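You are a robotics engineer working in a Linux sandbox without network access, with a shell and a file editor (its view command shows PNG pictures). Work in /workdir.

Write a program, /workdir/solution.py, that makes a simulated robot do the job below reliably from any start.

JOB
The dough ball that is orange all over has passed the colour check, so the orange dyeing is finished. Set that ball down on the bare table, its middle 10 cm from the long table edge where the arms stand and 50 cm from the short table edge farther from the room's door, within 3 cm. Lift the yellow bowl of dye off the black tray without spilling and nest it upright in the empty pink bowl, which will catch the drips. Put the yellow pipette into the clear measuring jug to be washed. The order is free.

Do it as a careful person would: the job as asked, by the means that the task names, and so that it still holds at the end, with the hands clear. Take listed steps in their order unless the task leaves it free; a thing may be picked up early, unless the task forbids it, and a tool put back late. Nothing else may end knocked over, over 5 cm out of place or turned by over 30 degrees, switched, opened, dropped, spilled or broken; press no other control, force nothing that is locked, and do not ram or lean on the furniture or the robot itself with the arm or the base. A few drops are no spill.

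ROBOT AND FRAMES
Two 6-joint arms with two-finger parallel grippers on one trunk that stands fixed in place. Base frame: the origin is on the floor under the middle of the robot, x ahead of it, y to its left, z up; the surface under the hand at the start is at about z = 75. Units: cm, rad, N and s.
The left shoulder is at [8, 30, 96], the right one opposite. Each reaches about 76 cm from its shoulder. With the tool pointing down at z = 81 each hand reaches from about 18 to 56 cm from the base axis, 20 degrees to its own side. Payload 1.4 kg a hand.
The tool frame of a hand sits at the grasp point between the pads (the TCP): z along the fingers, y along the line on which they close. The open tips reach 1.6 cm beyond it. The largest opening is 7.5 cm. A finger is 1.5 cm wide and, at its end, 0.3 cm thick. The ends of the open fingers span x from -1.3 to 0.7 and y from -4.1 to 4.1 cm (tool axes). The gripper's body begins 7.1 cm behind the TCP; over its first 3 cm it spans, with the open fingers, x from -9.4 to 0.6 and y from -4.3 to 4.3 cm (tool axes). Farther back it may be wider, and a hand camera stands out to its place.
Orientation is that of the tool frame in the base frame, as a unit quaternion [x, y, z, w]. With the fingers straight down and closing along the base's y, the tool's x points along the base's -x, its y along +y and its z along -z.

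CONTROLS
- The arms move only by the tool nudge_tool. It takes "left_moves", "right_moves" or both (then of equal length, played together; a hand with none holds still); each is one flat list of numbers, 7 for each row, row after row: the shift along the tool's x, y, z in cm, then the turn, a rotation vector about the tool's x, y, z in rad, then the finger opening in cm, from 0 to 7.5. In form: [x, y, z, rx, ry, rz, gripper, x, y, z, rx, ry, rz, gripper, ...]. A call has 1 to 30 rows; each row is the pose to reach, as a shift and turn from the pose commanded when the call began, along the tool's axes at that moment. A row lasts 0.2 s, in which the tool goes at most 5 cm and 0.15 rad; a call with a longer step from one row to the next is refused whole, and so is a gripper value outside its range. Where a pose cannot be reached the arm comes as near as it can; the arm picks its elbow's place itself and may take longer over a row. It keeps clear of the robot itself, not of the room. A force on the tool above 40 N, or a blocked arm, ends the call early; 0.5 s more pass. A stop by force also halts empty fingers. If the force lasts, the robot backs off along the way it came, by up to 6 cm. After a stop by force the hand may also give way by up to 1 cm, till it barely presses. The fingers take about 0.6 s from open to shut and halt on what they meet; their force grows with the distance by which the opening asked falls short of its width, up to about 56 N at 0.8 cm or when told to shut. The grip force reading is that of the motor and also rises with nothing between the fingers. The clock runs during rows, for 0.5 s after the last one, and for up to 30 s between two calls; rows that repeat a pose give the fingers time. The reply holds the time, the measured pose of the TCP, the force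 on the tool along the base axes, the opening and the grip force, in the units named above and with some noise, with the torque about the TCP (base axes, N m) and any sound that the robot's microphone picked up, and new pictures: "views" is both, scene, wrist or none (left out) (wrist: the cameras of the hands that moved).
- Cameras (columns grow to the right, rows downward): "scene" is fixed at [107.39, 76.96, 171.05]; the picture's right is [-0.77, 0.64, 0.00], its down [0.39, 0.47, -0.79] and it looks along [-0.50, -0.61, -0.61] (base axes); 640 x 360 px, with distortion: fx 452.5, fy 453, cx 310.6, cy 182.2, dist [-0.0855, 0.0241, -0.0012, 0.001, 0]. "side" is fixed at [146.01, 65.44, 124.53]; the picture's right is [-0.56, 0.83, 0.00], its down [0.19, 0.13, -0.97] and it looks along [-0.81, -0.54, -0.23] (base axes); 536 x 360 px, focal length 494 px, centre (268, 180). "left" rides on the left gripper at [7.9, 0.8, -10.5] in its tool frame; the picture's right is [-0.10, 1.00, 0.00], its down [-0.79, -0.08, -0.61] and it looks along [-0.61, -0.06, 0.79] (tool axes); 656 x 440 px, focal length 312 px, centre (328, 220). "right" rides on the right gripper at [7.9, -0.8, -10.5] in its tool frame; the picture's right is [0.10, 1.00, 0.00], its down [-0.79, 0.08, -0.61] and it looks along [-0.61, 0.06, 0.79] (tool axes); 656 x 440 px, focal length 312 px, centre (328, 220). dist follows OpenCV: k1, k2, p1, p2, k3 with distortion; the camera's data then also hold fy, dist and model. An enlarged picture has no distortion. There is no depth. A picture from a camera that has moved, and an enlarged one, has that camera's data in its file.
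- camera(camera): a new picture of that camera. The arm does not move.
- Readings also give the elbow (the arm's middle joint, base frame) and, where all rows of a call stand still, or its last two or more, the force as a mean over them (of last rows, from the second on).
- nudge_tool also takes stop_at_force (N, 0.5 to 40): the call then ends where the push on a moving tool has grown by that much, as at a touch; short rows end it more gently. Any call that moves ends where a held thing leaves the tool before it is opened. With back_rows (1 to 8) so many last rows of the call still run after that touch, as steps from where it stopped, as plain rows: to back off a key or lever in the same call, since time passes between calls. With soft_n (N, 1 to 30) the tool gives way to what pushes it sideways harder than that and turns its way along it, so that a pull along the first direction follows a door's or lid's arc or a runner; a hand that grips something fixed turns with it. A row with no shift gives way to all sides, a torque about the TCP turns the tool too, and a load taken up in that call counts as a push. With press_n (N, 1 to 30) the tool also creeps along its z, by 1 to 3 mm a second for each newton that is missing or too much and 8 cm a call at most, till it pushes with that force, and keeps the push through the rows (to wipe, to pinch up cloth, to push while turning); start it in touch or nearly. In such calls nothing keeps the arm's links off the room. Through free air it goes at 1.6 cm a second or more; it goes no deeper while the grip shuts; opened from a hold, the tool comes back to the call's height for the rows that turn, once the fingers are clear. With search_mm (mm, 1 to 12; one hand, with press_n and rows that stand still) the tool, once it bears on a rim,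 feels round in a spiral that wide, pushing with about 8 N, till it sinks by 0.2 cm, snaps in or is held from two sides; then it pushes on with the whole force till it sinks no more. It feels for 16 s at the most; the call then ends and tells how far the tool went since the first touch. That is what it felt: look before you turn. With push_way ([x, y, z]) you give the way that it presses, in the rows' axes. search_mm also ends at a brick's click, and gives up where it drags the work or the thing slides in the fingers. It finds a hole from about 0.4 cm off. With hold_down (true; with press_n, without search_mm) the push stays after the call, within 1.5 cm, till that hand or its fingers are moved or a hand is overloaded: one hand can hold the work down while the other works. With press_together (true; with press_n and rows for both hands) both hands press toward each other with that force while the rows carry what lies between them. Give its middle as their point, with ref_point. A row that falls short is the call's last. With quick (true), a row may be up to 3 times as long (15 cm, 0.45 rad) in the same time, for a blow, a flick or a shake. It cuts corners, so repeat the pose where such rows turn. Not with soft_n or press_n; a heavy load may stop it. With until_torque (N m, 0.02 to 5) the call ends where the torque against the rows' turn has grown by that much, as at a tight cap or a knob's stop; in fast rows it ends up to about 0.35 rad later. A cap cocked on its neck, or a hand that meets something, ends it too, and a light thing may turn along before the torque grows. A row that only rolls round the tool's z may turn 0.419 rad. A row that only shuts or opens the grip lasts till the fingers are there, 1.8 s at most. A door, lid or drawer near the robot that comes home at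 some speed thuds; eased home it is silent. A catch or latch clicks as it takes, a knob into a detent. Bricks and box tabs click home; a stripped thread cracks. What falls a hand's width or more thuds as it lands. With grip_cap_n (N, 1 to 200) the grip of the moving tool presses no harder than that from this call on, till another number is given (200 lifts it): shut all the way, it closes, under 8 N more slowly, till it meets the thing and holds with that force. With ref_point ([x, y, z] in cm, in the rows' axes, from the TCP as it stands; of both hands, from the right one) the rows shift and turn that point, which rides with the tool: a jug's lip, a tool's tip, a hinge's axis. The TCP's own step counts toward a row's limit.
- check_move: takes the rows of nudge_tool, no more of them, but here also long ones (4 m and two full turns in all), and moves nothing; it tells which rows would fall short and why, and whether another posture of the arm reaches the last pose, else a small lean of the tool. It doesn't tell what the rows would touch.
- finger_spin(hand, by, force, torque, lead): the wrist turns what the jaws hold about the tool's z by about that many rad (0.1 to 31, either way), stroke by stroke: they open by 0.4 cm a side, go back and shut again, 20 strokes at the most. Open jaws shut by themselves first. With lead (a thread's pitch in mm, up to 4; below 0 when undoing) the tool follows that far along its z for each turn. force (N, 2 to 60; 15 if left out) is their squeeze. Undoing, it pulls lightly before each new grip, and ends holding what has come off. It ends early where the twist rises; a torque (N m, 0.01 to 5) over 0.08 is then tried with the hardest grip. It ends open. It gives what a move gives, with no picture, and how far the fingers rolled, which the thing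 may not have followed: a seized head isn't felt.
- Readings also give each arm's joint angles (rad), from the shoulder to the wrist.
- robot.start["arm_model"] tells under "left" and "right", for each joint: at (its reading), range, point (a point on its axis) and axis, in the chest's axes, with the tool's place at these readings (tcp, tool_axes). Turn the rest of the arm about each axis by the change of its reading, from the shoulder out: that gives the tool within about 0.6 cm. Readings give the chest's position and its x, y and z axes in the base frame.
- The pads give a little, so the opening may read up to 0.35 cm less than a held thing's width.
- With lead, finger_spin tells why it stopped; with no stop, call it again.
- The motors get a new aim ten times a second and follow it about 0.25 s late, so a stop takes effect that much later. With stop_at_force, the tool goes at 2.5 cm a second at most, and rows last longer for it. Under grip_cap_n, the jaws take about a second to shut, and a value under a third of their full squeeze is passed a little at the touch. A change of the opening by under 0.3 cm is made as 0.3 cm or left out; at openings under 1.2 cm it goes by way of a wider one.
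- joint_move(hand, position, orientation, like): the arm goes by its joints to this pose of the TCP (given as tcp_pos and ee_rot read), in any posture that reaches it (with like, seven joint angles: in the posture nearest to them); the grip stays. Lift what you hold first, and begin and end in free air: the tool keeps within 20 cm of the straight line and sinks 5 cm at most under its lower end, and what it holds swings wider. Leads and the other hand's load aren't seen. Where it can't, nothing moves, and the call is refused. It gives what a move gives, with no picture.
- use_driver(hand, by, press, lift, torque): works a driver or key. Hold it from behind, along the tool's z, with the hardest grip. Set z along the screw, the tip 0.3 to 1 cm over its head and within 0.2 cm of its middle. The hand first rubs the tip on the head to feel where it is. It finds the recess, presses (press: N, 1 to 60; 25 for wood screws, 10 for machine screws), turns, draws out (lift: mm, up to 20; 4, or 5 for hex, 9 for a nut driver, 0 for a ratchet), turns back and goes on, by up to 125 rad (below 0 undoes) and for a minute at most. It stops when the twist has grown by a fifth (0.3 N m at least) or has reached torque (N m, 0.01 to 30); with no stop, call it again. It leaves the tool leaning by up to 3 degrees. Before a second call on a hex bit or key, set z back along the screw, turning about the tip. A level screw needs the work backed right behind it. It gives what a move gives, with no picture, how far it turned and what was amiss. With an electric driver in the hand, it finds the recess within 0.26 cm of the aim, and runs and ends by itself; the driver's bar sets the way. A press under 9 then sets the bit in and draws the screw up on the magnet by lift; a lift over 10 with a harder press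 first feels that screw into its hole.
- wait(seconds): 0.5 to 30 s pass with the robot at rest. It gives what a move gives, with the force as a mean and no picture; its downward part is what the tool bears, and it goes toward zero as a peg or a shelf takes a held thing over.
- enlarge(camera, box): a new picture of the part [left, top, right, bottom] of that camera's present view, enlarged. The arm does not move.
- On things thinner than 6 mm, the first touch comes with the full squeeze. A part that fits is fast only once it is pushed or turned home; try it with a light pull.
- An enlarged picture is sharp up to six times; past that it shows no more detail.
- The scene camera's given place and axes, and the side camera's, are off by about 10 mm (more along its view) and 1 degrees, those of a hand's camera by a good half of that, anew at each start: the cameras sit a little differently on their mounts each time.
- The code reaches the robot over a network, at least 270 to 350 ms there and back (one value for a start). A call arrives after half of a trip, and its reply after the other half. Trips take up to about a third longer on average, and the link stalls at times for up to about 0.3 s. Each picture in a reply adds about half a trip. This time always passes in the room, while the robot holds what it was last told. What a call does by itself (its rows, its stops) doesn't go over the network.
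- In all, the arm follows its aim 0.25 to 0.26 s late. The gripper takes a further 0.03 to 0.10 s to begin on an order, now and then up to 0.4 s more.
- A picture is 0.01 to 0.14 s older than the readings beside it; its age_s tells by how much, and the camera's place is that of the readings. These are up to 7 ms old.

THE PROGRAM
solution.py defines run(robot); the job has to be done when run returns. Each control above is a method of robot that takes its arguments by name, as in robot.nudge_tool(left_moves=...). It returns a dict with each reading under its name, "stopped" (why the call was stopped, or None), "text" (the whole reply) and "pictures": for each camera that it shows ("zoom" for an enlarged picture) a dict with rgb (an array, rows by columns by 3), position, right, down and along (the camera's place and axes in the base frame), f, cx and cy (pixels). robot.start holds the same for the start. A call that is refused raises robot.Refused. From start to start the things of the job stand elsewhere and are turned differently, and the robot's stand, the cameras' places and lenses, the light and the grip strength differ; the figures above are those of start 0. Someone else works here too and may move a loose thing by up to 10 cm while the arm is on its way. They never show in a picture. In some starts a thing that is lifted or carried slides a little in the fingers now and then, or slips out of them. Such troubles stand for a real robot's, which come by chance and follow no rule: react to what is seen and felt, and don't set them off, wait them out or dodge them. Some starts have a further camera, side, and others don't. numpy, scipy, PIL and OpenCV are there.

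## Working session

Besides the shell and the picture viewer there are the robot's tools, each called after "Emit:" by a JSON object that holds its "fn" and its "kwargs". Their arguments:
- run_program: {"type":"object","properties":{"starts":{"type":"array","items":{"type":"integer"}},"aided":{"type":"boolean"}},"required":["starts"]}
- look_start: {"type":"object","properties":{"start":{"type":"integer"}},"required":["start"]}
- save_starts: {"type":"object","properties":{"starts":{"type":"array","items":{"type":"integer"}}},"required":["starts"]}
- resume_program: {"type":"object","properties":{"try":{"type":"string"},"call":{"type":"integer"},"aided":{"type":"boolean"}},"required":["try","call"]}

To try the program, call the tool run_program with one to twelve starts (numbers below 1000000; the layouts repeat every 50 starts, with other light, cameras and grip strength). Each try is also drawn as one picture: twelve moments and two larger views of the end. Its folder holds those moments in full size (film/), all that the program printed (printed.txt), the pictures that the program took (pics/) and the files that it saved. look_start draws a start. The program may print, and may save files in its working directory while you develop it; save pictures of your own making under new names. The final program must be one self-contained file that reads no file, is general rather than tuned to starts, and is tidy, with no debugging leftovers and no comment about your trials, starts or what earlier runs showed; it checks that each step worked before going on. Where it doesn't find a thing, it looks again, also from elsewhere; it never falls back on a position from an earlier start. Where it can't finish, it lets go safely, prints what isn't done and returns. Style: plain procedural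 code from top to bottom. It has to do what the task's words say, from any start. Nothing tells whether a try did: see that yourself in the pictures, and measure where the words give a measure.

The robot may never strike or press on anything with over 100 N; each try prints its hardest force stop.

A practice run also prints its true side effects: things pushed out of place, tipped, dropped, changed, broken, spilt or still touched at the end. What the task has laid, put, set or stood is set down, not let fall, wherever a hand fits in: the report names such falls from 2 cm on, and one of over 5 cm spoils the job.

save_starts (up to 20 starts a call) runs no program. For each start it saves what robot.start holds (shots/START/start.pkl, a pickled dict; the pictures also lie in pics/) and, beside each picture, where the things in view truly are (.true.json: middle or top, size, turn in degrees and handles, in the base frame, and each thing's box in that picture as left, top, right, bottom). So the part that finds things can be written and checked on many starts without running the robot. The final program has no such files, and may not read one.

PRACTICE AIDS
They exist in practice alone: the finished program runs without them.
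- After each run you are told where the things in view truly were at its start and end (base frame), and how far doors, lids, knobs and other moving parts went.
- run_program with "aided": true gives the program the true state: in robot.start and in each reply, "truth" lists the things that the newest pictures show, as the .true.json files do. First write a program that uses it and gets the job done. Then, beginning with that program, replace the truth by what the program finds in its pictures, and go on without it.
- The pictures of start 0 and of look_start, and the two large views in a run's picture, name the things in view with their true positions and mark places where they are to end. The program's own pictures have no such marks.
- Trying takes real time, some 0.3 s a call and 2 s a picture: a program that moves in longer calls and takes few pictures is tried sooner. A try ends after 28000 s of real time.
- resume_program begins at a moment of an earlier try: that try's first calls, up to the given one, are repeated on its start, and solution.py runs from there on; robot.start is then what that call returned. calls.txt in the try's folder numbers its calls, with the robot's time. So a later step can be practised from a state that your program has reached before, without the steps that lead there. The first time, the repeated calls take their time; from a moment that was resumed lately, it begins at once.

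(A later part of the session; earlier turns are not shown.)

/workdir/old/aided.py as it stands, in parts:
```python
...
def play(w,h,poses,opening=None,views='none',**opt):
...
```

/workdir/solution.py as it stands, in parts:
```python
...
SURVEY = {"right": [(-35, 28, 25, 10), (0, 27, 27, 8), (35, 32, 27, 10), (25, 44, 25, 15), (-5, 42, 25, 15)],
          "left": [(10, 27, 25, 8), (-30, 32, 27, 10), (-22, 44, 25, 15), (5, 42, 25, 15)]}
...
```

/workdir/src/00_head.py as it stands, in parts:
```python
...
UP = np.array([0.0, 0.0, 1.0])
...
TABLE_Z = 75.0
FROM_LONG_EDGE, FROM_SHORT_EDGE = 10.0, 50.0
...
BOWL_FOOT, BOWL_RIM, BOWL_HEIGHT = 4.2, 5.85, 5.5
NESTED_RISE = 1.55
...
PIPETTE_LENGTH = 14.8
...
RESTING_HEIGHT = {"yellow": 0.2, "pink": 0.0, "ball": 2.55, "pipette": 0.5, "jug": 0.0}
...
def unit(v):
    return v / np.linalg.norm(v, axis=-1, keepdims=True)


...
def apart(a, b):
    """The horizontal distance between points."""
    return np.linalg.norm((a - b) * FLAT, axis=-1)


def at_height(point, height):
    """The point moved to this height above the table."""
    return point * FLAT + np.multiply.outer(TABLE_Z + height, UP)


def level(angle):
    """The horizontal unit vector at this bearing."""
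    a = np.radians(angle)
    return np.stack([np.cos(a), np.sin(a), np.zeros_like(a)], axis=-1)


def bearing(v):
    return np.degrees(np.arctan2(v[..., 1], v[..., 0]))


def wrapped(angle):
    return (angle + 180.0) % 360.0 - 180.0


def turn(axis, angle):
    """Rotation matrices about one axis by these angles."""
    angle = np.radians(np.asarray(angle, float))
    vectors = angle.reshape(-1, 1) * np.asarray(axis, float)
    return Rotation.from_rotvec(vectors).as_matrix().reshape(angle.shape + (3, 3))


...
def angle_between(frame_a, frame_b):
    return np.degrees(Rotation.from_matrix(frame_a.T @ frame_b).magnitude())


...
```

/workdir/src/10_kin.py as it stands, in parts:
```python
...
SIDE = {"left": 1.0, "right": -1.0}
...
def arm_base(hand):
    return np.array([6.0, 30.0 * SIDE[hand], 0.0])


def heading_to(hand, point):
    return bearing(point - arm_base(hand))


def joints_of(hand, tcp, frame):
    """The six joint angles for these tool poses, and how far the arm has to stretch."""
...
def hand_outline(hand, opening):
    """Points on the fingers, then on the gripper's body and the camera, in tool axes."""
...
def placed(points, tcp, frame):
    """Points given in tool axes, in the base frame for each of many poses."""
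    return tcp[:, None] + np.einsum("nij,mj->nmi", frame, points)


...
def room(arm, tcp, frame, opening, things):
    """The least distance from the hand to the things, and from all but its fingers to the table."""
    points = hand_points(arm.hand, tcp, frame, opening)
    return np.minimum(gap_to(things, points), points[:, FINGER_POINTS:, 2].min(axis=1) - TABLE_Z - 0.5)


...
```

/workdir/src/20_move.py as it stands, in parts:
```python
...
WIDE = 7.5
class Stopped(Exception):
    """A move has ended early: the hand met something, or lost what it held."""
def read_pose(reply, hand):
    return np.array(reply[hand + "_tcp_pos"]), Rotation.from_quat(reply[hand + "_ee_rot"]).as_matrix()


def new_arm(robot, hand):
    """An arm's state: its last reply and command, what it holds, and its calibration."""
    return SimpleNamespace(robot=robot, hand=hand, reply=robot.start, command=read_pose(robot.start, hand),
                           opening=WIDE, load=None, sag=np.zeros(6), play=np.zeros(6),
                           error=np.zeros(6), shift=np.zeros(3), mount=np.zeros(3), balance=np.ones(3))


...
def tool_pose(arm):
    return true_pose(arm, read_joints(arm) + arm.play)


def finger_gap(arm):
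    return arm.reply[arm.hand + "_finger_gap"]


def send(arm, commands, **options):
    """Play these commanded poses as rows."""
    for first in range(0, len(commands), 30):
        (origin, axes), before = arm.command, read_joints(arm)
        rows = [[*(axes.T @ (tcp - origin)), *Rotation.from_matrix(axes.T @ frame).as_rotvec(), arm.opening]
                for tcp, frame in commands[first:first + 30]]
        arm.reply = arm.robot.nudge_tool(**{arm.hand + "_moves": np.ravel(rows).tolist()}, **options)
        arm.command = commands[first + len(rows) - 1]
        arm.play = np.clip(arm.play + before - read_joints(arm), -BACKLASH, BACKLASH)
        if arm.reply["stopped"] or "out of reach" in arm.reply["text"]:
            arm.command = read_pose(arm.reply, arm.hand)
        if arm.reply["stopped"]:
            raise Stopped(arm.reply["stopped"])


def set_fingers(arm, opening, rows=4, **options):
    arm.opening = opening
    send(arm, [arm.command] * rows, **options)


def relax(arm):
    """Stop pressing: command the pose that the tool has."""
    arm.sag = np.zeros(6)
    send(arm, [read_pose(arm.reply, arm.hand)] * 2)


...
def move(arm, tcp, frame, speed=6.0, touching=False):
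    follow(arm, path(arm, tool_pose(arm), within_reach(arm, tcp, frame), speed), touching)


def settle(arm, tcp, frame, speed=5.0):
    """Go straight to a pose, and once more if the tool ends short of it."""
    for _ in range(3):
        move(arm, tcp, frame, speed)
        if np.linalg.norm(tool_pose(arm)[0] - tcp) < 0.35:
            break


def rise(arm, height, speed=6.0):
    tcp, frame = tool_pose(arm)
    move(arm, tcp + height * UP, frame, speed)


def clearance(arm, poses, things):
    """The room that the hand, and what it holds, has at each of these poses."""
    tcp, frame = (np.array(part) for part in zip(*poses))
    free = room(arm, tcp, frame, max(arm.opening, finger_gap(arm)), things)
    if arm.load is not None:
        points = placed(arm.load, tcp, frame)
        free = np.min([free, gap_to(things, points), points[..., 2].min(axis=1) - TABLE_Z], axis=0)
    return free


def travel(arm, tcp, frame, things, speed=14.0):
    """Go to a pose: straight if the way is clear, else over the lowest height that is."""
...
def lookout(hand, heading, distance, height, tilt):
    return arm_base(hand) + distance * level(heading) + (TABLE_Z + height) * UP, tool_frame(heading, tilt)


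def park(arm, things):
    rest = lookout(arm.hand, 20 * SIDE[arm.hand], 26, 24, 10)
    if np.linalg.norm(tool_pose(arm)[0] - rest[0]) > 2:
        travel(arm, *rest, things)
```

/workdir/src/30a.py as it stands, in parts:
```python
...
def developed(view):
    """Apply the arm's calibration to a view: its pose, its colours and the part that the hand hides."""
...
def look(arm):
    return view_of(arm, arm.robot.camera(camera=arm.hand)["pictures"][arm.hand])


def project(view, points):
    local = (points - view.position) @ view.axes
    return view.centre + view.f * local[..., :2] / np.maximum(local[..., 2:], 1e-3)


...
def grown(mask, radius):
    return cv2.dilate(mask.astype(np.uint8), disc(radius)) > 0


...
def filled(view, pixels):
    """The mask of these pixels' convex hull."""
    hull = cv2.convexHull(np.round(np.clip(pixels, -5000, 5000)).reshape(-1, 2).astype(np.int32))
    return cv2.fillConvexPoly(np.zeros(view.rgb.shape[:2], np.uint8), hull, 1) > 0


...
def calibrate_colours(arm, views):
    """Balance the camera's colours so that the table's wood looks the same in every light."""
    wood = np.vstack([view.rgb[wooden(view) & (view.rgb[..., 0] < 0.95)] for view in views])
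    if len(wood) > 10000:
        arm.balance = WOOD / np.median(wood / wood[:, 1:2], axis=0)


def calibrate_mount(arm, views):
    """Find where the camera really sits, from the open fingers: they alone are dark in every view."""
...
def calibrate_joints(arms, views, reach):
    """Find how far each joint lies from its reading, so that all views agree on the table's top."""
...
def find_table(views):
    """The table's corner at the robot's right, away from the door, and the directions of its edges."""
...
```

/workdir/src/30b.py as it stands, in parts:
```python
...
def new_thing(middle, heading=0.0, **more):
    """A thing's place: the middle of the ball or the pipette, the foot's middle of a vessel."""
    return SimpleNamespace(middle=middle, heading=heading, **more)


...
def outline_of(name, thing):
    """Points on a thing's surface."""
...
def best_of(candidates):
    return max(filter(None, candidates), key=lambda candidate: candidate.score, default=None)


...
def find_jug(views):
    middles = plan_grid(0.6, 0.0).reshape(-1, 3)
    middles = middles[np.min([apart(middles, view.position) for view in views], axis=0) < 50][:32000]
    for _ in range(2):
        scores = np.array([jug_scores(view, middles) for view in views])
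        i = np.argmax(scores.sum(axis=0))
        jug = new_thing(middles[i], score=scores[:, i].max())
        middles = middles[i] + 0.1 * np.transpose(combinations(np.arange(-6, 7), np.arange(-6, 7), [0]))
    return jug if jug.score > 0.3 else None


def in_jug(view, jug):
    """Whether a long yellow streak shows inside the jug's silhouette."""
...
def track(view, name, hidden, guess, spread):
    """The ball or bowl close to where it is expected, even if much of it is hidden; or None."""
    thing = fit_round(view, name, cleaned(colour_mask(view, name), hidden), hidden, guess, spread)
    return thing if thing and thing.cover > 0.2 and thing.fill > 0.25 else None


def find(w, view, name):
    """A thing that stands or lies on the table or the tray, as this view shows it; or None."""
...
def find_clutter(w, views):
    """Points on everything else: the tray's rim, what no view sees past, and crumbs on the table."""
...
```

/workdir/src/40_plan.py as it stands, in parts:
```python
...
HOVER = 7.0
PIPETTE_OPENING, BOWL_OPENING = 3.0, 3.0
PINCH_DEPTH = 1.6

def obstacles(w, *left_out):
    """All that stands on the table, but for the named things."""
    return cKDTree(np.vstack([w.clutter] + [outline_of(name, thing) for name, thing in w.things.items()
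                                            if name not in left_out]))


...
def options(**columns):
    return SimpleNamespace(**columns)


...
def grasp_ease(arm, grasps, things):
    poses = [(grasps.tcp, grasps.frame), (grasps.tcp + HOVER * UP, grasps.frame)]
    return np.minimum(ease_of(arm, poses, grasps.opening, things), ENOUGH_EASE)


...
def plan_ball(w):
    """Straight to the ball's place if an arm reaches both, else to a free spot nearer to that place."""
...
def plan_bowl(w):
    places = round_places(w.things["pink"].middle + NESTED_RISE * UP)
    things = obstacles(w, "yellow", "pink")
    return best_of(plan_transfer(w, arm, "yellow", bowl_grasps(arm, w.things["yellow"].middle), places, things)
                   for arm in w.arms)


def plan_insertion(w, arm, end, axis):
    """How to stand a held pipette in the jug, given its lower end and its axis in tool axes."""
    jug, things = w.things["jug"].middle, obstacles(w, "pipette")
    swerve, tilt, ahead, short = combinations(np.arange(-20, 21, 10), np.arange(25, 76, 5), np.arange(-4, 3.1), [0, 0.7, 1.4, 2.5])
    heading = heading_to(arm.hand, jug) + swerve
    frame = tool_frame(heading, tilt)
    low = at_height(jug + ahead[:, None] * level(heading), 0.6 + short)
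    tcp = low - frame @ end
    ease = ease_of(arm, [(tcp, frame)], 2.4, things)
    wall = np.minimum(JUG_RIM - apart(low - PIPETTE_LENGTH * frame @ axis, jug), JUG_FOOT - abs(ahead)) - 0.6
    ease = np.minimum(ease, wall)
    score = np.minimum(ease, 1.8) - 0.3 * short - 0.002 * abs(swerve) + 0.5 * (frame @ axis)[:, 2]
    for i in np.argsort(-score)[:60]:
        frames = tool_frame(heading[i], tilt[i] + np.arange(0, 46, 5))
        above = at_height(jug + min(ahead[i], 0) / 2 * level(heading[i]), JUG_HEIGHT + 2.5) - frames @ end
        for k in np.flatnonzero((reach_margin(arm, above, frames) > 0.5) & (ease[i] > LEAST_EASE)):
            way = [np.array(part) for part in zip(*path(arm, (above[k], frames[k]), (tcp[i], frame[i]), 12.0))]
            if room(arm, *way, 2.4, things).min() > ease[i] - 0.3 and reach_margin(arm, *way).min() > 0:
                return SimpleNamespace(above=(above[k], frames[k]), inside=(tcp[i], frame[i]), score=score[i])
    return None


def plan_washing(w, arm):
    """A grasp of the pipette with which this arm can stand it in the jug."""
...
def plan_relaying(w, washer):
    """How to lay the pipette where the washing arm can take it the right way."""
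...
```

View /tmp/m.png

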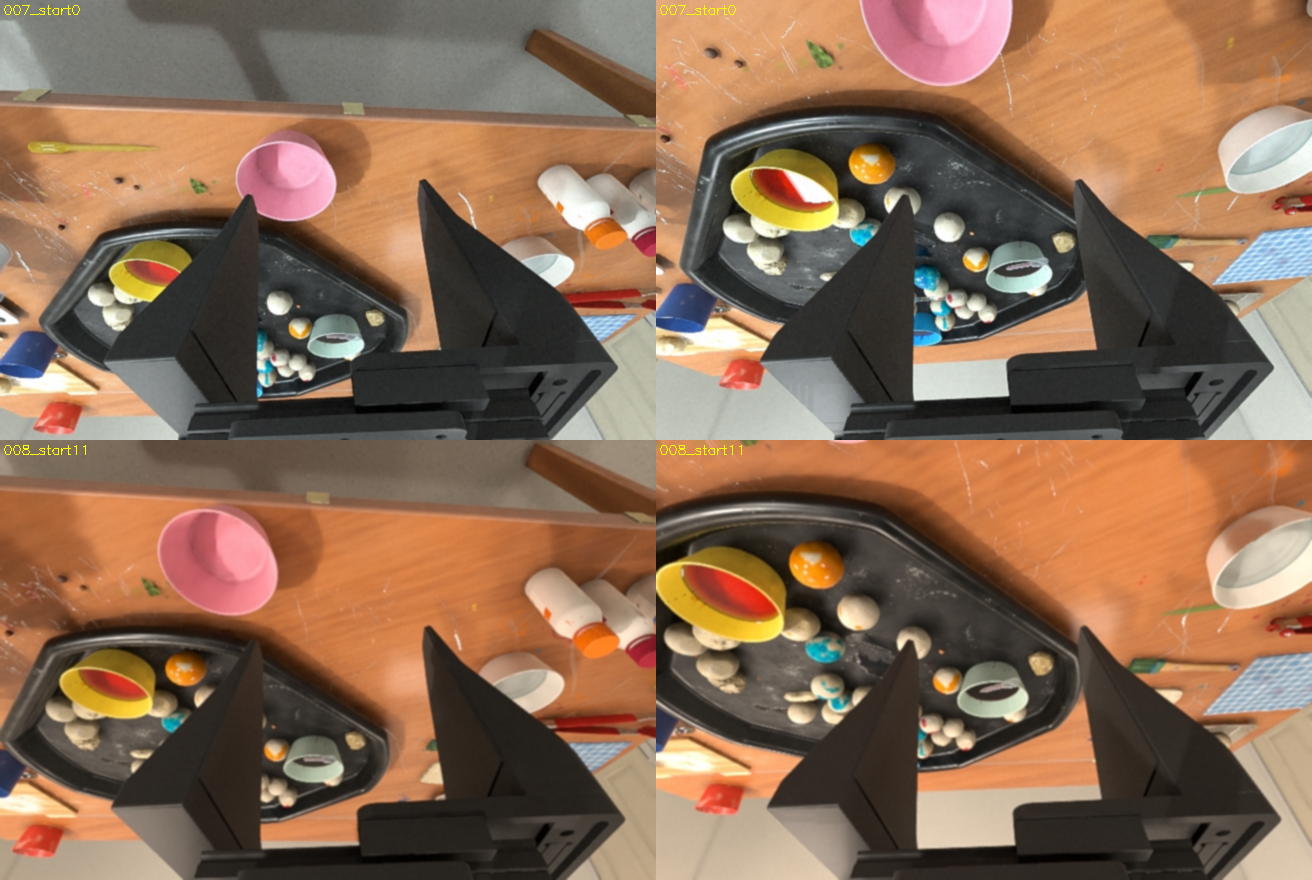

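```bash
cd /workdir && cat > src/45_look.py <<'EOF'
# ---------------------------------------------------------------- looking around

NAMES = ("jug", "yellow", "pink", "ball", "pipette")
VANTAGES = {"left": [(10, 27, 25, 8), (-30, 32, 27, 10), (-22, 44, 25, 15), (5, 42, 25, 15)],
            "right": [(0, 27, 27, 8), (35, 32, 27, 10), (25, 44, 25, 15), (-5, 42, 25, 15),
                      (-45, 42, 25, 15), (-35, 28, 25, 10)]}
NEAR, AFAR = 14.0, 34.0


def survey(w):
    """Look over the table with both hands, calibrate on it, and find its edges and all that is on it."""
    views = []
    for arm in w.arms:
        rise(arm, 9.0, 10.0)
    for swerve in (0, -10):
        for arm in w.arms:
            for heading, *rest in VANTAGES[arm.hand]:
                move(arm, *lookout(arm.hand, heading + swerve, *rest), 14.0)
                views.append(look(arm))
            move(arm, *resting_pose(arm), 14.0)
            own = [view for view in views if view.arm is arm]
            calibrate_mount(arm, own)
            calibrate_colours(arm, own)
        views = [developed(view) for view in views]
        for reach in (10.0, 1.5):
            calibrate_joints(w.arms, views, reach)
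        w.table = find_table(views)
        for name in NAMES:
            thing = find_jug(views) if name == "jug" else best_of([find(w, view, name) for view in views])
            if thing:
                w.things[name] = thing
        if w.table and len(w.things) == len(NAMES):
            break
    if w.table:
        w.target = w.table.corner + FROM_LONG_EDGE * w.table.inward + FROM_SHORT_EDGE * w.table.along
        w.clutter = find_clutter(w, views)


def see(w, arm, name, view=None):
    """Note where the named thing shows, and whatever else has been moved; tell whether that thing shows."""
    view = view or look(arm)
    for holder in w.arms:
        if holder.held:
            tcp, frame = tool_pose(holder)
            view.hidden |= grown(filled(view, project(view, tcp + holder.held.outline @ frame.T)), 8)
    shows = False
    for other in NAMES:
        thing = find(w, view, other) if other == name or other in w.things else None
        if thing and (other == name or thing.score > 0.6 and apart(thing.middle, w.things[other].middle) > 2.5):
            w.things[other] = thing
            shows |= other == name
    return shows


def by_nearness(w, point):
    return sorted(w.arms, key=lambda arm: apart(point, arm_base(arm.hand)))


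def other_arm(w, arm):
    return next(other for other in w.arms if other is not arm)


def make_way(w, arm):
    """Get the other arm out of this one's way."""
    park(other_arm(w, arm), obstacles(w))


def face(w, arm, point, standoff):
    """Bring a hand's camera to bear on a point, the hand about this far short of it."""
    distance = apart(point, arm_base(arm.hand))
    out = np.clip(distance - standoff, 24.0, 48.0)
    extra = np.clip(distance - out - NEAR, 0.0, 25.0)
    pose = lookout(arm.hand, heading_to(arm.hand, point), out, 21 + 0.25 * extra, 12 + 0.6 * extra)
    if not arm.held:
        arm.opening = WIDE
    travel(arm, *pose, obstacles(w), 10.0 if arm.held else 14.0)


def watch(w, busy, name):
    """Look at a thing with the arm that is not busy with it, from a safe distance."""
    arm = other_arm(w, busy)
    face(w, arm, w.things[name].middle, AFAR)
    return see(w, arm, name)


def look_for(w, name):
    """Look for a thing where it last was, with either hand, and then all over the table."""
    for arm in by_nearness(w, w.things[name].middle) if name in w.things else []:
        make_way(w, arm)
        face(w, arm, w.things[name].middle, NEAR)
        if see(w, arm, name):
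            return True
    for arm in w.arms:
        make_way(w, arm)
        arm.opening = WIDE
        for vantage in VANTAGES[arm.hand]:
            travel(arm, *lookout(arm.hand, *vantage), obstacles(w))
            if see(w, arm, name):
                return True
    return False


EOF
cat > src/50_job.py <<'EOF'
# ---------------------------------------------------------------- taking and setting down

GRIP_FORCE = {"ball": 4.5, "pipette": 10.0, "yellow": 6.0}
GRIP_WIDTH = {"ball": (4.0, 6.0), "pipette": (0.25, 1.6), "yellow": (0.15, 1.0)}
RELEASE_OPENING = {"ball": WIDE, "pipette": 2.4, "yellow": 2.0}
FULL_GRIP = 200.0


def way_back(name, frame):
    """The direction in which the hand comes to a thing and leaves it."""
    return UP if name == "pipette" else unit(UP - frame[:, 2])


def close_in(w, name, plan):
    """Come down on a thing, looking twice more; the grasp as last seen, or None if things have been moved."""
    arm, tcp, frame = plan.arm, plan.tcp, plan.frame
    make_way(w, arm)
    for distance, opening, speed in [(9.0, WIDE, 14.0), (4.2, plan.opening, 6.0)]:
        arm.opening = opening
        travel(arm, tcp + distance * way_back(name, frame), frame, obstacles(w), speed)
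        shows, thing = see(w, arm, name), w.things[name]
        turned = wrapped(thing.heading - plan.thing.heading)
        tcp, frame = thing.middle + turn(UP, turned) @ (plan.tcp - plan.thing.middle), turn(UP, turned) @ plan.frame
        if (not shows or apart(thing.middle, plan.thing.middle) > 2.0 or abs(turned) > 12
                or room(arm, tcp[None], frame[None], plan.opening, obstacles(w, name, "pink"))[0] < 0.1):
            rise(arm, 5.0)
            return None
    return tcp, frame


def grip(w, name, arm, tcp, frame):
    """Shut the fingers on a thing at this grasp, and tell whether they have it."""
    set_fingers(arm, 0.0, 8, grip_cap_n=GRIP_FORCE[name])
    if not GRIP_WIDTH[name][0] < finger_gap(arm) < GRIP_WIDTH[name][1]:
        back_off(arm, name)
        return False
    if name == "yellow":
        set_fingers(arm, 0.0, 4, grip_cap_n=FULL_GRIP)
    arm.held = in_hand(name, w.things.pop(name), tcp, frame, gap=finger_gap(arm), taken_at=tool_pose(arm))
    return True


def in_hand(name, thing, tcp, frame, **more):
    """A held thing, in tool axes."""
    return SimpleNamespace(name=name, middle=(thing.middle - tcp) @ frame, axis=level(thing.heading) @ frame,
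                           outline=(outline_of(name, thing) - tcp) @ frame, **more)


def back_off(arm, name):
    """Open the fingers and draw them clear of a thing."""
    set_fingers(arm, RELEASE_OPENING[name], 5)
    tcp, frame = tool_pose(arm)
    move(arm, tcp + 3.0 * way_back(name, frame), frame, 3.0)
    rise(arm, 5.0)


def note_let_go(w, arm):
    """The hand no longer holds its thing, which should now lie right below it."""
    (tcp, frame), held, arm.held = tool_pose(arm), arm.held, None
    w.things[held.name] = new_thing(at_height(tcp + frame @ held.middle, RESTING_HEIGHT[held.name]),
                                    bearing(frame @ held.axis))


def set_down(w, arm, tcp, frame, speed=7.0):
    """Carry the held thing to where it touches down with the tool at this pose, and let go of it."""
    name = arm.held.name
    travel(arm, tcp + 3.0 * UP, frame, obstacles(w), speed)
    settle(arm, tcp + 1.2 * UP, frame, 4.0)
    move(arm, tcp - 0.4 * UP, frame, 2.0, touching=True)
    relax(arm)
    note_let_go(w, arm)
    back_off(arm, name)


def free_hands(w):
    """Put back whatever is still held, and lift the hands clear."""
    for arm in w.arms:
        if arm.held and not holds(arm):
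            note_let_go(w, arm)
        if arm.held:
            make_way(w, arm)
            set_down(w, arm, *arm.held.taken_at, 5.0)
        elif tool_pose(arm)[0][2] < TABLE_Z + 18:
            arm.sag = np.zeros(6)
            set_fingers(arm, min(finger_gap(arm) + 2.0, WIDE))
            rise(arm, HOVER)


# ---------------------------------------------------------------- the pipette

def take_pipette(w, plan):
    grasp = close_in(w, "pipette", plan)
    if grasp is None:
        return False
    arm, (tcp, frame) = plan.arm, grasp
    settle(arm, tcp + 1.2 * UP, frame)
    move(arm, tcp - 0.6 * UP, frame, 2.0, touching=True)
    relax(arm)
    if not grip(w, "pipette", arm, tcp, frame):
        return False
    rise(arm, 4.0)
    return True


def stand_in_jug(w, arm):
    """Lower the held pipette into the jug, once the other hand's camera has seen that the jug is still there."""
    end = arm.held.middle + PIPETTE_LENGTH / 2 * arm.held.axis
    for _ in range(3):
        make_way(w, arm)
        face(w, arm, w.things["jug"].middle, NEAR)
        if not see(w, arm, "jug") and not watch(w, arm, "jug"):
            break
        jug, way = w.things["jug"], plan_insertion(w, arm, end, arm.held.axis)
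        if way is None:
            break
        travel(arm, *way.above, obstacles(w), 10.0)
        settle(arm, *way.above)
        if watch(w, arm, "jug") and apart(w.things["jug"].middle, jug.middle) > 1.5:
            continue
        w.things["jug"] = jug
        move(arm, *way.inside, 5.0, touching=True)
        arm.held = None
        set_fingers(arm, RELEASE_OPENING["pipette"], 5)
        move(arm, *way.above, 6.0)
        return
    free_hands(w)


def handle_pipette(w):
    """Stand the pipette in the jug, or first lay it where the arm nearer to the jug can take it the right way."""
    if not ("jug" in w.things or look_for(w, "jug")) or not look_for(w, "pipette"):
        return w.things.pop("pipette", None) is not None
    washer = by_nearness(w, w.things["jug"].middle)[0]
    plan = plan_washing(w, washer)
    if plan:
        if take_pipette(w, plan):
            stand_in_jug(w, washer)
        return True
    plan = plan_relaying(w, washer)
    if plan and take_pipette(w, plan):
        frame = turn(UP, plan.turn) @ plan.frame
        set_down(w, plan.arm, plan.place - frame @ plan.arm.held.middle, frame, 9.0)
    return plan is not None


def pipette_done(w):
    """Whether the pipette shows in the jug from two sides, or from one and nowhere else."""
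    if "pipette" in w.things or "jug" not in w.things:
        return False
    sides = []
    for arm in by_nearness(w, w.things["jug"].middle)[::-1]:
        make_way(w, arm)
        face(w, arm, w.things["jug"].middle, NEAR)
        view = look(arm)
        see(w, arm, "jug", view)
        sides.append(in_jug(view, w.things["jug"]))
    return all(sides) or any(sides) and not look_for(w, "pipette")


# ---------------------------------------------------------------- the ball

def handle_ball(w):
    """Set the ball down at its place, or first where the other arm can reach it."""
    plan = "ball" in w.things and plan_ball(w)
    grasp = plan and close_in(w, "ball", plan)
    if grasp:
        arm, frame = plan.arm, turn(UP, plan.turn) @ plan.frame
        settle(arm, *grasp, 4.0)
        w.ball_set_down = False
        if grip(w, "ball", arm, *tool_pose(arm)):
            rise(arm, 3.0, 4.0)
            set_down(w, arm, plan.place - frame @ arm.held.middle, frame)
            w.ball_set_down = True
    return bool(plan)


def ball_done(w):
    return look_for(w, "ball") and w.ball_set_down and apart(w.things["ball"].middle, w.target) < 1.3


# ---------------------------------------------------------------- the bowl

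def look_past_bowl(w, arm):
    """See how the held bowl hangs, and tell whether the pink bowl shows."""
    view, held = look(arm), arm.held
    bowl = track(view, "yellow", view.hidden, view.tcp + view.frame @ held.middle, (0.4, 0.6, 2.0))
    if bowl and bowl.cover > 0.4:
        arm.held = in_hand("yellow", bowl, view.tcp, view.frame, gap=held.gap, taken_at=held.taken_at)
    return see(w, arm, "pink", view)


def over_pink(w, arm, frame, height):
    """The pose at which the held bowl's foot is this high over the middle of the pink bowl."""
    return at_height(w.things["pink"].middle, height) - frame @ arm.held.middle, frame


def nest_bowl(w, arm):
    """Line the held bowl up over the pink one by sight, and lower it in."""
    for _ in range(5):
        frame = plan_nesting(w, arm)
        if frame is None:
            break
        travel(arm, *over_pink(w, arm, frame, BOWL_HEIGHT + 2.3), obstacles(w), 6.0)
        settle(arm, *over_pink(w, arm, frame, BOWL_HEIGHT + 2.3), 3.0)
        if not look_past_bowl(w, arm) and not watch(w, arm, "pink"):
            break
        if apart(tool_pose(arm)[0], over_pink(w, arm, frame, 0.0)[0]) > 0.8:
            continue
        entered = over_pink(w, arm, frame, BOWL_HEIGHT - 1.5)
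        move(arm, *entered, 3.0, touching=True)
        if tool_pose(arm)[0][2] > entered[0][2] + 0.8:
            rise(arm, 3.0, 3.0)
            continue
        tcp = over_pink(w, arm, frame, NESTED_RISE)[0]
        tips = tcp + hand_outline(arm.hand, arm.held.gap)[:6] @ frame.T
        move(arm, tcp + max(TABLE_Z + BOWL_HEIGHT - 0.2 - tips[:, 2].min(), 0.0) * UP, frame, 2.0, touching=True)
        relax(arm)
        arm.held = None
        w.things["yellow"] = new_thing(at_height(w.things["pink"].middle, NESTED_RISE))
        back_off(arm, "yellow")
        return
    free_hands(w)


def handle_bowl(w):
    plan = look_for(w, "pink") and look_for(w, "yellow") and plan_bowl(w)
    grasp = plan and close_in(w, "yellow", plan)
    if grasp:
        settle(plan.arm, *grasp, 3.0)
        if grip(w, "yellow", plan.arm, *grasp):
            rise(plan.arm, 1.5, 2.0)
            rise(plan.arm, 1.5, 2.0)
            look_past_bowl(w, plan.arm)
            nest_bowl(w, plan.arm)
    return bool(plan)


def bowl_done(w):
    """Whether the yellow bowl stands upright at the pink one's place, raised on it, with pink showing below."""
    yellow, pink = w.things.get("yellow"), w.things.get("pink")
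    if not (yellow and pink) or apart(yellow.middle, pink.middle) > BOWL_RIM:
        return False
    for arm in by_nearness(w, pink.middle):
        make_way(w, arm)
        face(w, arm, yellow.middle, NEAR)
        view = look(arm)
        upper = track(view, "yellow", view.hidden, at_height(yellow.middle, NESTED_RISE), (2.0, 0.5, 5.0))
        lower = upper and track(view, "pink", view.hidden | grown(upper.silhouette, 2), at_height(upper.middle, 0.0), (2.0, 0.2, 0.5))
        if lower and apart(upper.middle, lower.middle) < 1.5 and upper.axis[2] > np.cos(np.radians(12)):
            w.things.update(yellow=upper, pink=lower)
            return True
    return False


# ---------------------------------------------------------------- the job

STEPS = [("the pipette is not in the jug", handle_pipette, pipette_done),
         ("the orange ball is not at its place", handle_ball, ball_done),
         ("the yellow bowl is not nested in the pink one", handle_bowl, bowl_done)]
ATTEMPTS = 6


def guarded(w, action, after_stop):
    """What the action tells; if a move is cut short, get the hands free and tell after_stop."""
    for retry in range(4):
        try:
            if not retry:
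                return action(w)
            free_hands(w)
            break
        except (Stopped, w.robot.Refused) as reason:
            print("A move was cut short:", reason)
    return after_stop


def carry_out(w, handle, done):
    """Repeat a step until a look shows that it is done, or there is no way left to do it."""
    for _ in range(ATTEMPTS):
        if guarded(w, done, False):
            return True
        if not guarded(w, handle, True):
            break
    return guarded(w, done, False)


def park_both(w):
    for arm in w.arms:
        park(arm, obstacles(w))


def run(robot):
    w = SimpleNamespace(robot=robot, arms=[new_arm(robot, hand) for hand in SIDE], things={},
                        table=None, clutter=None, ball_set_down=False)
    guarded(w, survey, None)
    if w.clutter is None:
        print("Nothing is done: the table's edges were not found.")
        return
    for _, handle, done in STEPS:
        carry_out(w, handle, done)
    left_over = [words for words, handle, done in STEPS if not carry_out(w, handle, done)]
    guarded(w, park_both, None)
    print("Not done: " + "; ".join(left_over) + "." if left_over else "All three steps are done.")
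EOF
python3 - <<'EOF'
import re
p='/workdir/src/20_move.py'; s=open(p).read()
s=s.replace('load=None','held=None')
s=s.replace('''    if arm.load is not None:
        points = placed(arm.load, tcp, frame)''','''    if arm.held:
        points = placed(arm.held.outline, tcp, frame)''')
s=s.replace('''def send(arm''','''def holds(arm):
    """Whether the fingers are still held apart by the thing that they have taken."""
    return finger_gap(arm) > 0.6 * arm.held.gap and "left the tool" not in (arm.reply["stopped"] or "")


def send(arm''')
s=s.replace('''        if arm.reply["stopped"]:
            raise Stopped(arm.reply["stopped"])
''','''        if arm.reply["stopped"] or arm.held and not holds(arm):
            raise Stopped(arm.reply["stopped"] or "the fingers are empty")
''')
s=s.replace('''def park(arm, things):
    rest = lookout(arm.hand, 20 * SIDE[arm.hand], 26, 24, 10)
    if np.linalg.norm(tool_pose(arm)[0] - rest[0]) > 2:
        travel(arm, *rest, things)
''','''def resting_pose(arm):
    return lookout(arm.hand, 20 * SIDE[arm.hand], 26, 24, 10)


def park(arm, things):
    if np.linalg.norm(tool_pose(arm)[0] - resting_pose(arm)[0]) > 3:
        travel(arm, *resting_pose(arm), things)
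''')
open(p,'w').write(s)
p='/workdir/src/30b.py'; s=open(p).read()
s=s.replace("for view in views], axis=0) < 50][:32000]","for view in views], axis=0) < 58]")
open(p,'w').write(s)
p='/workdir/src/40_plan.py'; s=open(p).read()
s=s.replace('PINCH_DEPTH = 1.6','PINCH_DEPTH = 1.7')
s=s.replace('''def plan_insertion(''','''def plan_nesting(w, arm):
    """The turn of the hand, as near as may be to its present one, with which the held bowl goes into the pink one."""
    angle = np.arange(-120, 121, 5.0)
    frame = turn(UP, angle) @ arm.held.taken_at[1]
    tcp = at_height(w.things["pink"].middle, NESTED_RISE) - frame @ arm.held.middle
    ease = grasp_ease(arm, options(tcp=tcp, frame=frame, opening=BOWL_OPENING), obstacles(w, "pink"))
    swept = np.array([angle_between(one, tool_pose(arm)[1]) for one in frame])
    return frame[np.argmax(ease - 0.004 * swept)] if ease.max() > 0.3 else None


def plan_insertion(''')
open(p,'w').write(s)
EOF
cat > tools/build.sh <<'EOF'
#!/bin/sh
cd /workdir/src
PARTS="00_head.py 10_kin.py 20_move.py 30a.py 30b.py 40_plan.py 45_look.py 50_job.py"
[ "$1" = dev ] && PARTS="$PARTS 90_dev.py"
python3 - $PARTS <<'PY'
import sys
open('/workdir/solution.py','w').write('\n\n\n'.join(open(f).read().strip('\n') for f in sys.argv[1:])+'\n')
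PY
python3 -m py_compile ../solution.py && wc -l ../solution.py
EOF
cat > src/90_dev.py <<'EOF'
# ---------------------------------------------------------------- development wrapper
import pickle, sys, time, traceback
SPY = None
class Spy:
    def __init__(s, robot):
        s.r = robot; s.start = robot.start; s.Refused = robot.Refused; s.n = 0; s.keep = []; s.log = open('log.txt', 'w'); s.t = {}; s.w = None
        pickle.dump(dict(robot.start), open('start.pkl', 'wb')); s.note(robot.start)
    def say(s, *a):
        s.log.write(' '.join(str(np.round(x, 2)) if isinstance(x, (np.ndarray, float)) else str(x) for x in a) + '\n'); s.log.flush()
    def note(s, r):
        for t in r.get('truth', []):
            n = t['name']; c = np.array(t['centre'], float)
            if n == 'plastic bowl': n = 'yellow' if t['size'][0] > 11.75 else 'pink'
            if n not in ('yellow', 'pink', 'all-orange dough ball', 'yellow pipette', 'measuring jug') or c[1] > 55: continue
            if n not in s.t or np.linalg.norm(s.t[n] - c) > 0.25: s.say('      TRUE', n, c, t.get('yaw'), t.get('tilt') or ''); s.t[n] = c
    def __getattr__(s, name):
        def call(**kw):
            chain = '>'.join(f.name for f in traceback.extract_stack()[:-1] if f.filename.endswith('solution.py') and f.name not in ('run', 'send', 'follow', 'g', 'guarded', 'carry_out', '<listcomp>', 'look', 'spied_follow'))
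            r = getattr(s.r, name)(**kw); s.n += 1
            hand = 'left' if 'left_moves' in kw or kw.get('camera') == 'left' else 'right'
            if name == 'nudge_tool':
                rows = np.reshape(kw[hand + '_moves'], (-1, 7)); P, R = read_pose(r, hand); q, D = joints_of(hand, P, R)
                extra = [l for l in r['text'].split('\n') if not l.startswith(('time', 'left_', 'right_', 'chest', 'left joints', 'right joints', 'stopped'))]
                s.say(s.n, r['time'], hand[0], chain, len(rows), P.round(1), 'D%.1f' % D, 't%.0f' % np.degrees(np.arccos(-R[2, 2])), 'r%.0f' % q[5], 'F', np.round(r[hand + '_force']).astype(int), 'gap', r[hand + '_finger_gap'], r[hand + '_grasp_force'], r['stopped'] or '', extra or '')
            else: s.say(s.n, r.get('time'), name, kw.get('camera'), chain)
            s.note(r)
            if r.get('pictures'):
                arm = [a for a in s.w.arms if a.hand == hand][0]
                s.keep.append(dict({k: v for k, v in r.items() if k != 'pictures'}, n=s.n, chain=chain, play=arm.play.copy(), things={k: (v.middle, v.heading) for k, v in s.w.things.items()}, held=arm.held and vars(arm.held).copy(), pictures={c: {k: v for k, v in p.items() if k != 'rgb'} for c, p in r['pictures'].items()}))
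            return r
        return call
_run, _follow = run, follow
def spied_follow(arm, poses, touching=False):
    _follow(arm, poses, touching); P, R = tool_pose(arm)
    if np.linalg.norm(P - poses[-1][0]) > 0.35 or touching: SPY.say('         miss', (P - poses[-1][0]).round(1), '%.1f' % angle_between(R, poses[-1][1]), 'sag', arm.sag[:3].round(1))
follow = spied_follow
def _brief(p):
    if not isinstance(p, SimpleNamespace): return p if not isinstance(p, np.ndarray) else 'frame'
    return ' '.join('%s=%s' % (k, v.hand if k == 'arm' else np.round(v, 2)) for k, v in vars(p).items() if k in ('arm', 'tcp', 'score', 'place', 'turn', 'middle', 'cover', 'fill') or k == 'heading' and v)
def _spy_on(name):
    f = globals()[name]
    def g(*a, **k):
        if name == 'survey': SPY.w = a[0]
        w = SPY.w; t = time.process_time(); before = dict(w.things); p = f(*a, **k)
        if name == 'survey':
            SPY.say('   SURVEY %.0fs' % (time.process_time() - t), w.table and w.target, *[x.error.round(1) for x in w.arms])
            pickle.dump(([(x.mount, x.error, x.balance, x.shift) for x in w.arms], w.table, w.clutter), open('survey.pkl', 'wb'))
        elif name == 'see': SPY.say('   SEE', a[2], p) if not p else None
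        elif name == 'look_past_bowl': SPY.say('   HELD', a[1].held.middle, 'foot', tool_pose(a[1])[0] + tool_pose(a[1])[1] @ a[1].held.middle)
        else: SPY.say('   ' + name.upper(), _brief(p))
        if name in ('survey', 'see', 'bowl_done'):
            for n, v in w.things.items():
                if before.get(n) is not v: SPY.say('   SEEN' if name != 'see' or n == a[2] else '   MOVED', n, _brief(v))
        return p
    globals()[name] = g
for _n in ('plan_ball', 'plan_bowl', 'plan_washing', 'plan_relaying', 'plan_insertion', 'plan_nesting', 'survey', 'see', 'in_jug', 'look_past_bowl', 'pipette_done', 'ball_done', 'bowl_done'): _spy_on(_n)
STEPS = [(a, b, globals()[c.__name__]) for a, b, c in STEPS]
def run(robot):
    global SPY
    np.set_printoptions(suppress=True); SPY = Spy(robot)
    try: _run(SPY)
    finally: pickle.dump(SPY.keep, open('log.pkl', 'wb'))
EOF
tools/build.sh dev; python3 -m pyflakes solution.py 2>&1 | head
```

```text
1471 ../solution.py
python3.13: No module named pyflakes
```

Emit:
{"fn": "run_program", "kwargs": {"starts": [0,11], "aided": true}}

```text
start 0: the program ran to its end; ended at 402 s after 137 calls; force stops 0; side effects: none; picture: runs/009_start0/film.png
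truly, at the start (base frame, cm): all-orange dough ball middle [63.0, 20.0, 77.7], turned 90.0 degrees; craft table middle [102.0, 20.0, 37.5], turned 90.0 degrees; plastic bowl middle [66.0, 9.0, 78.0], turned 90.0 degrees; plastic bowl middle [46.2, 30.7, 77.7], turned 88.0 degrees; yellow pipette middle [45.0, 7.3, 75.5], turned -90.0 degrees; measuring jug middle [65.5, -20.0, 82.2], turned 0.0 degrees; scrap of dried leaf middle [50.8, 18.2, 75.2], turned 90.0 degrees; dark dried chickpea middle [51.3, 9.8, 75.3], turned 90.0 degrees; dark dried chickpea middle [50.1, 7.9, 75.4], turned 90.0 degrees; steel mixing bowl middle [57.0, -54.0, 80.2], turned 90.0 degrees; yellow pipette bulb middle [45.4, 1.9, 75.7], slid to -0.0 (shut 0.0, open 0.6); orange-dotted dough ball middle [70.5, 22.0, 77.4], turned 90.0 degrees; dark dried chickpea middle [59.4, -4.1, 75.4], turned 90.0 degrees; lid middle [47.5, 67.0, 86.1], turned 98.0 degrees; orange-flecked dough ball middle [72.5, 13.2, 77.4], turned 90.0 degrees; dye bottle middle [47.5, 67.0, 80.8], turned 98.0 degrees
truly, at the end (base frame, cm): all-orange dough ball middle [50.7, -22.1, 77.4], turned 45.0 degrees; craft table middle [102.0, 20.0, 37.5], turned 90.0 degrees; plastic bowl middle [45.9, 30.7, 79.3], turned 87.0 degrees; plastic bowl middle [45.9, 30.7, 77.7], turned 87.0 degrees; yellow pipette middle [65.8, -20.1, 82.0], turned -172.0 degrees; measuring jug middle [65.5, -20.0, 82.2], turned 0.0 degrees; lid middle [47.5, 67.0, 86.1], turned 98.0 degrees; steel mixing bowl middle [57.0, -54.0, 80.2], turned 90.0 degrees; scrap of dried leaf middle [50.8, 18.2, 75.2], turned 90.0 degrees; dye bottle middle [47.5, 67.0, 80.8], turned 98.0 degrees; dark dried chickpea middle [50.1, 7.9, 75.4], turned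 90.0 degrees
truly, parts that move: yellow pipette bulb slides from 0 (shut) to 6 (open) mm: -0 at the start, -0 to -0 on the way, -0 at the end; kitchen scale tare button slides from 0 (shut) to 2 (open) mm: -0 at the start, -0 to -0 on the way, -0 at the end
All three steps are done.

start 11: the program ran to its end; ended at 469 s after 167 calls; force stops 0; side effects: spilled 148 ml or g; something was spilt; picture: runs/009_start11/film.png
truly, at the start (base frame, cm): all-orange dough ball middle [58.0, 15.0, 77.7], turned 90.0 degrees; craft table middle [97.0, 15.0, 37.5], turned 90.0 degrees; plastic bowl middle [61.0, 4.0, 78.0], turned 90.0 degrees; plastic bowl middle [39.8, 23.8, 77.7], turned 169.0 degrees; yellow pipette middle [38.9, -7.9, 75.5], turned 100.0 degrees; measuring jug middle [60.5, -25.0, 82.2], turned 0.0 degrees; scrap of dried leaf middle [45.8, 13.2, 75.2], turned 90.0 degrees; dark dried chickpea middle [54.4, -9.1, 75.4], turned 90.0 degrees; dark dried chickpea middle [46.3, 4.8, 75.3], turned 90.0 degrees; dark dried chickpea middle [45.1, 2.9, 75.4], turned 90.0 degrees; orange-dotted dough ball middle [65.5, 17.0, 77.4], turned 90.0 degrees; lid middle [42.5, 62.0, 86.1], turned 98.0 degrees; steel mixing bowl middle [52.0, -59.0, 80.2], turned 90.0 degrees; dye bottle middle [42.5, 62.0, 80.8], turned 98.0 degrees; split dough ball middle [72.1, 23.1, 77.4], turned 90.0 degrees; kitchen scale middle [72.0, -39.5, 75.9], turned 94.0 degrees
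truly, at the end (base frame, cm): all-orange dough ball middle [45.5, -27.3, 77.4], turned 60.0 degrees; craft table middle [97.0, 15.0, 37.5], turned 90.0 degrees; plastic bowl middle [40.1, 23.4, 79.5], turned -156.0 degrees; plastic bowl middle [40.1, 23.4, 77.7], turned 167.0 degrees; yellow pipette middle [61.1, -24.7, 82.2], turned -176.0 degrees; measuring jug middle [60.5, -25.0, 82.2], turned 0.0 degrees; lid middle [42.5, 62.0, 86.1], turned 98.0 degrees; dye bottle middle [42.5, 62.0, 80.8], turned 98.0 degrees; steel mixing bowl middle [52.0, -59.0, 80.2], turned 90.0 degrees; lid middle [43.7, 68.8, 86.1], turned 80.0 degrees; dye bottle middle [43.7, 68.8, 80.8], turned 80.0 degrees; scrap of dried leaf middle [45.8, 13.2, 75.2], turned 90.0 degrees; lid middle [42.5, 75.6, 86.1], turned 93.0 degrees; dye bottle middle [42.5, 75.6, 80.8], turned 93.0 degrees; plastic bowl middle [58.5, 65.0, 77.7], turned 90.0 degrees; dark dried chickpea middle [54.4, -9.1, 75.4], turned 90.0 degrees
truly, parts that move: yellow pipette bulb slides from 0 (shut) to 6 (open) mm: -0 at the start, -0 to -0 on the way, -0 at the end; red-stained pipette bulb slides from 0 (shut) to 6 (open) mm: -0 at the start, -0 to -0 on the way, -0 at the end; kitchen scale tare button slides from 0 (shut) to 2 (open) mm: -0 at the start, -0 to -0 on the way, -0 at the end
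A move was cut short: stopped in row 19 (left hand): the held thing left the tool; the commanded pose is now the measured one
A move was cut short: stopped in row 18 (left hand): the held thing left the tool; the commanded pose is now the measured one
All three steps are done.
```

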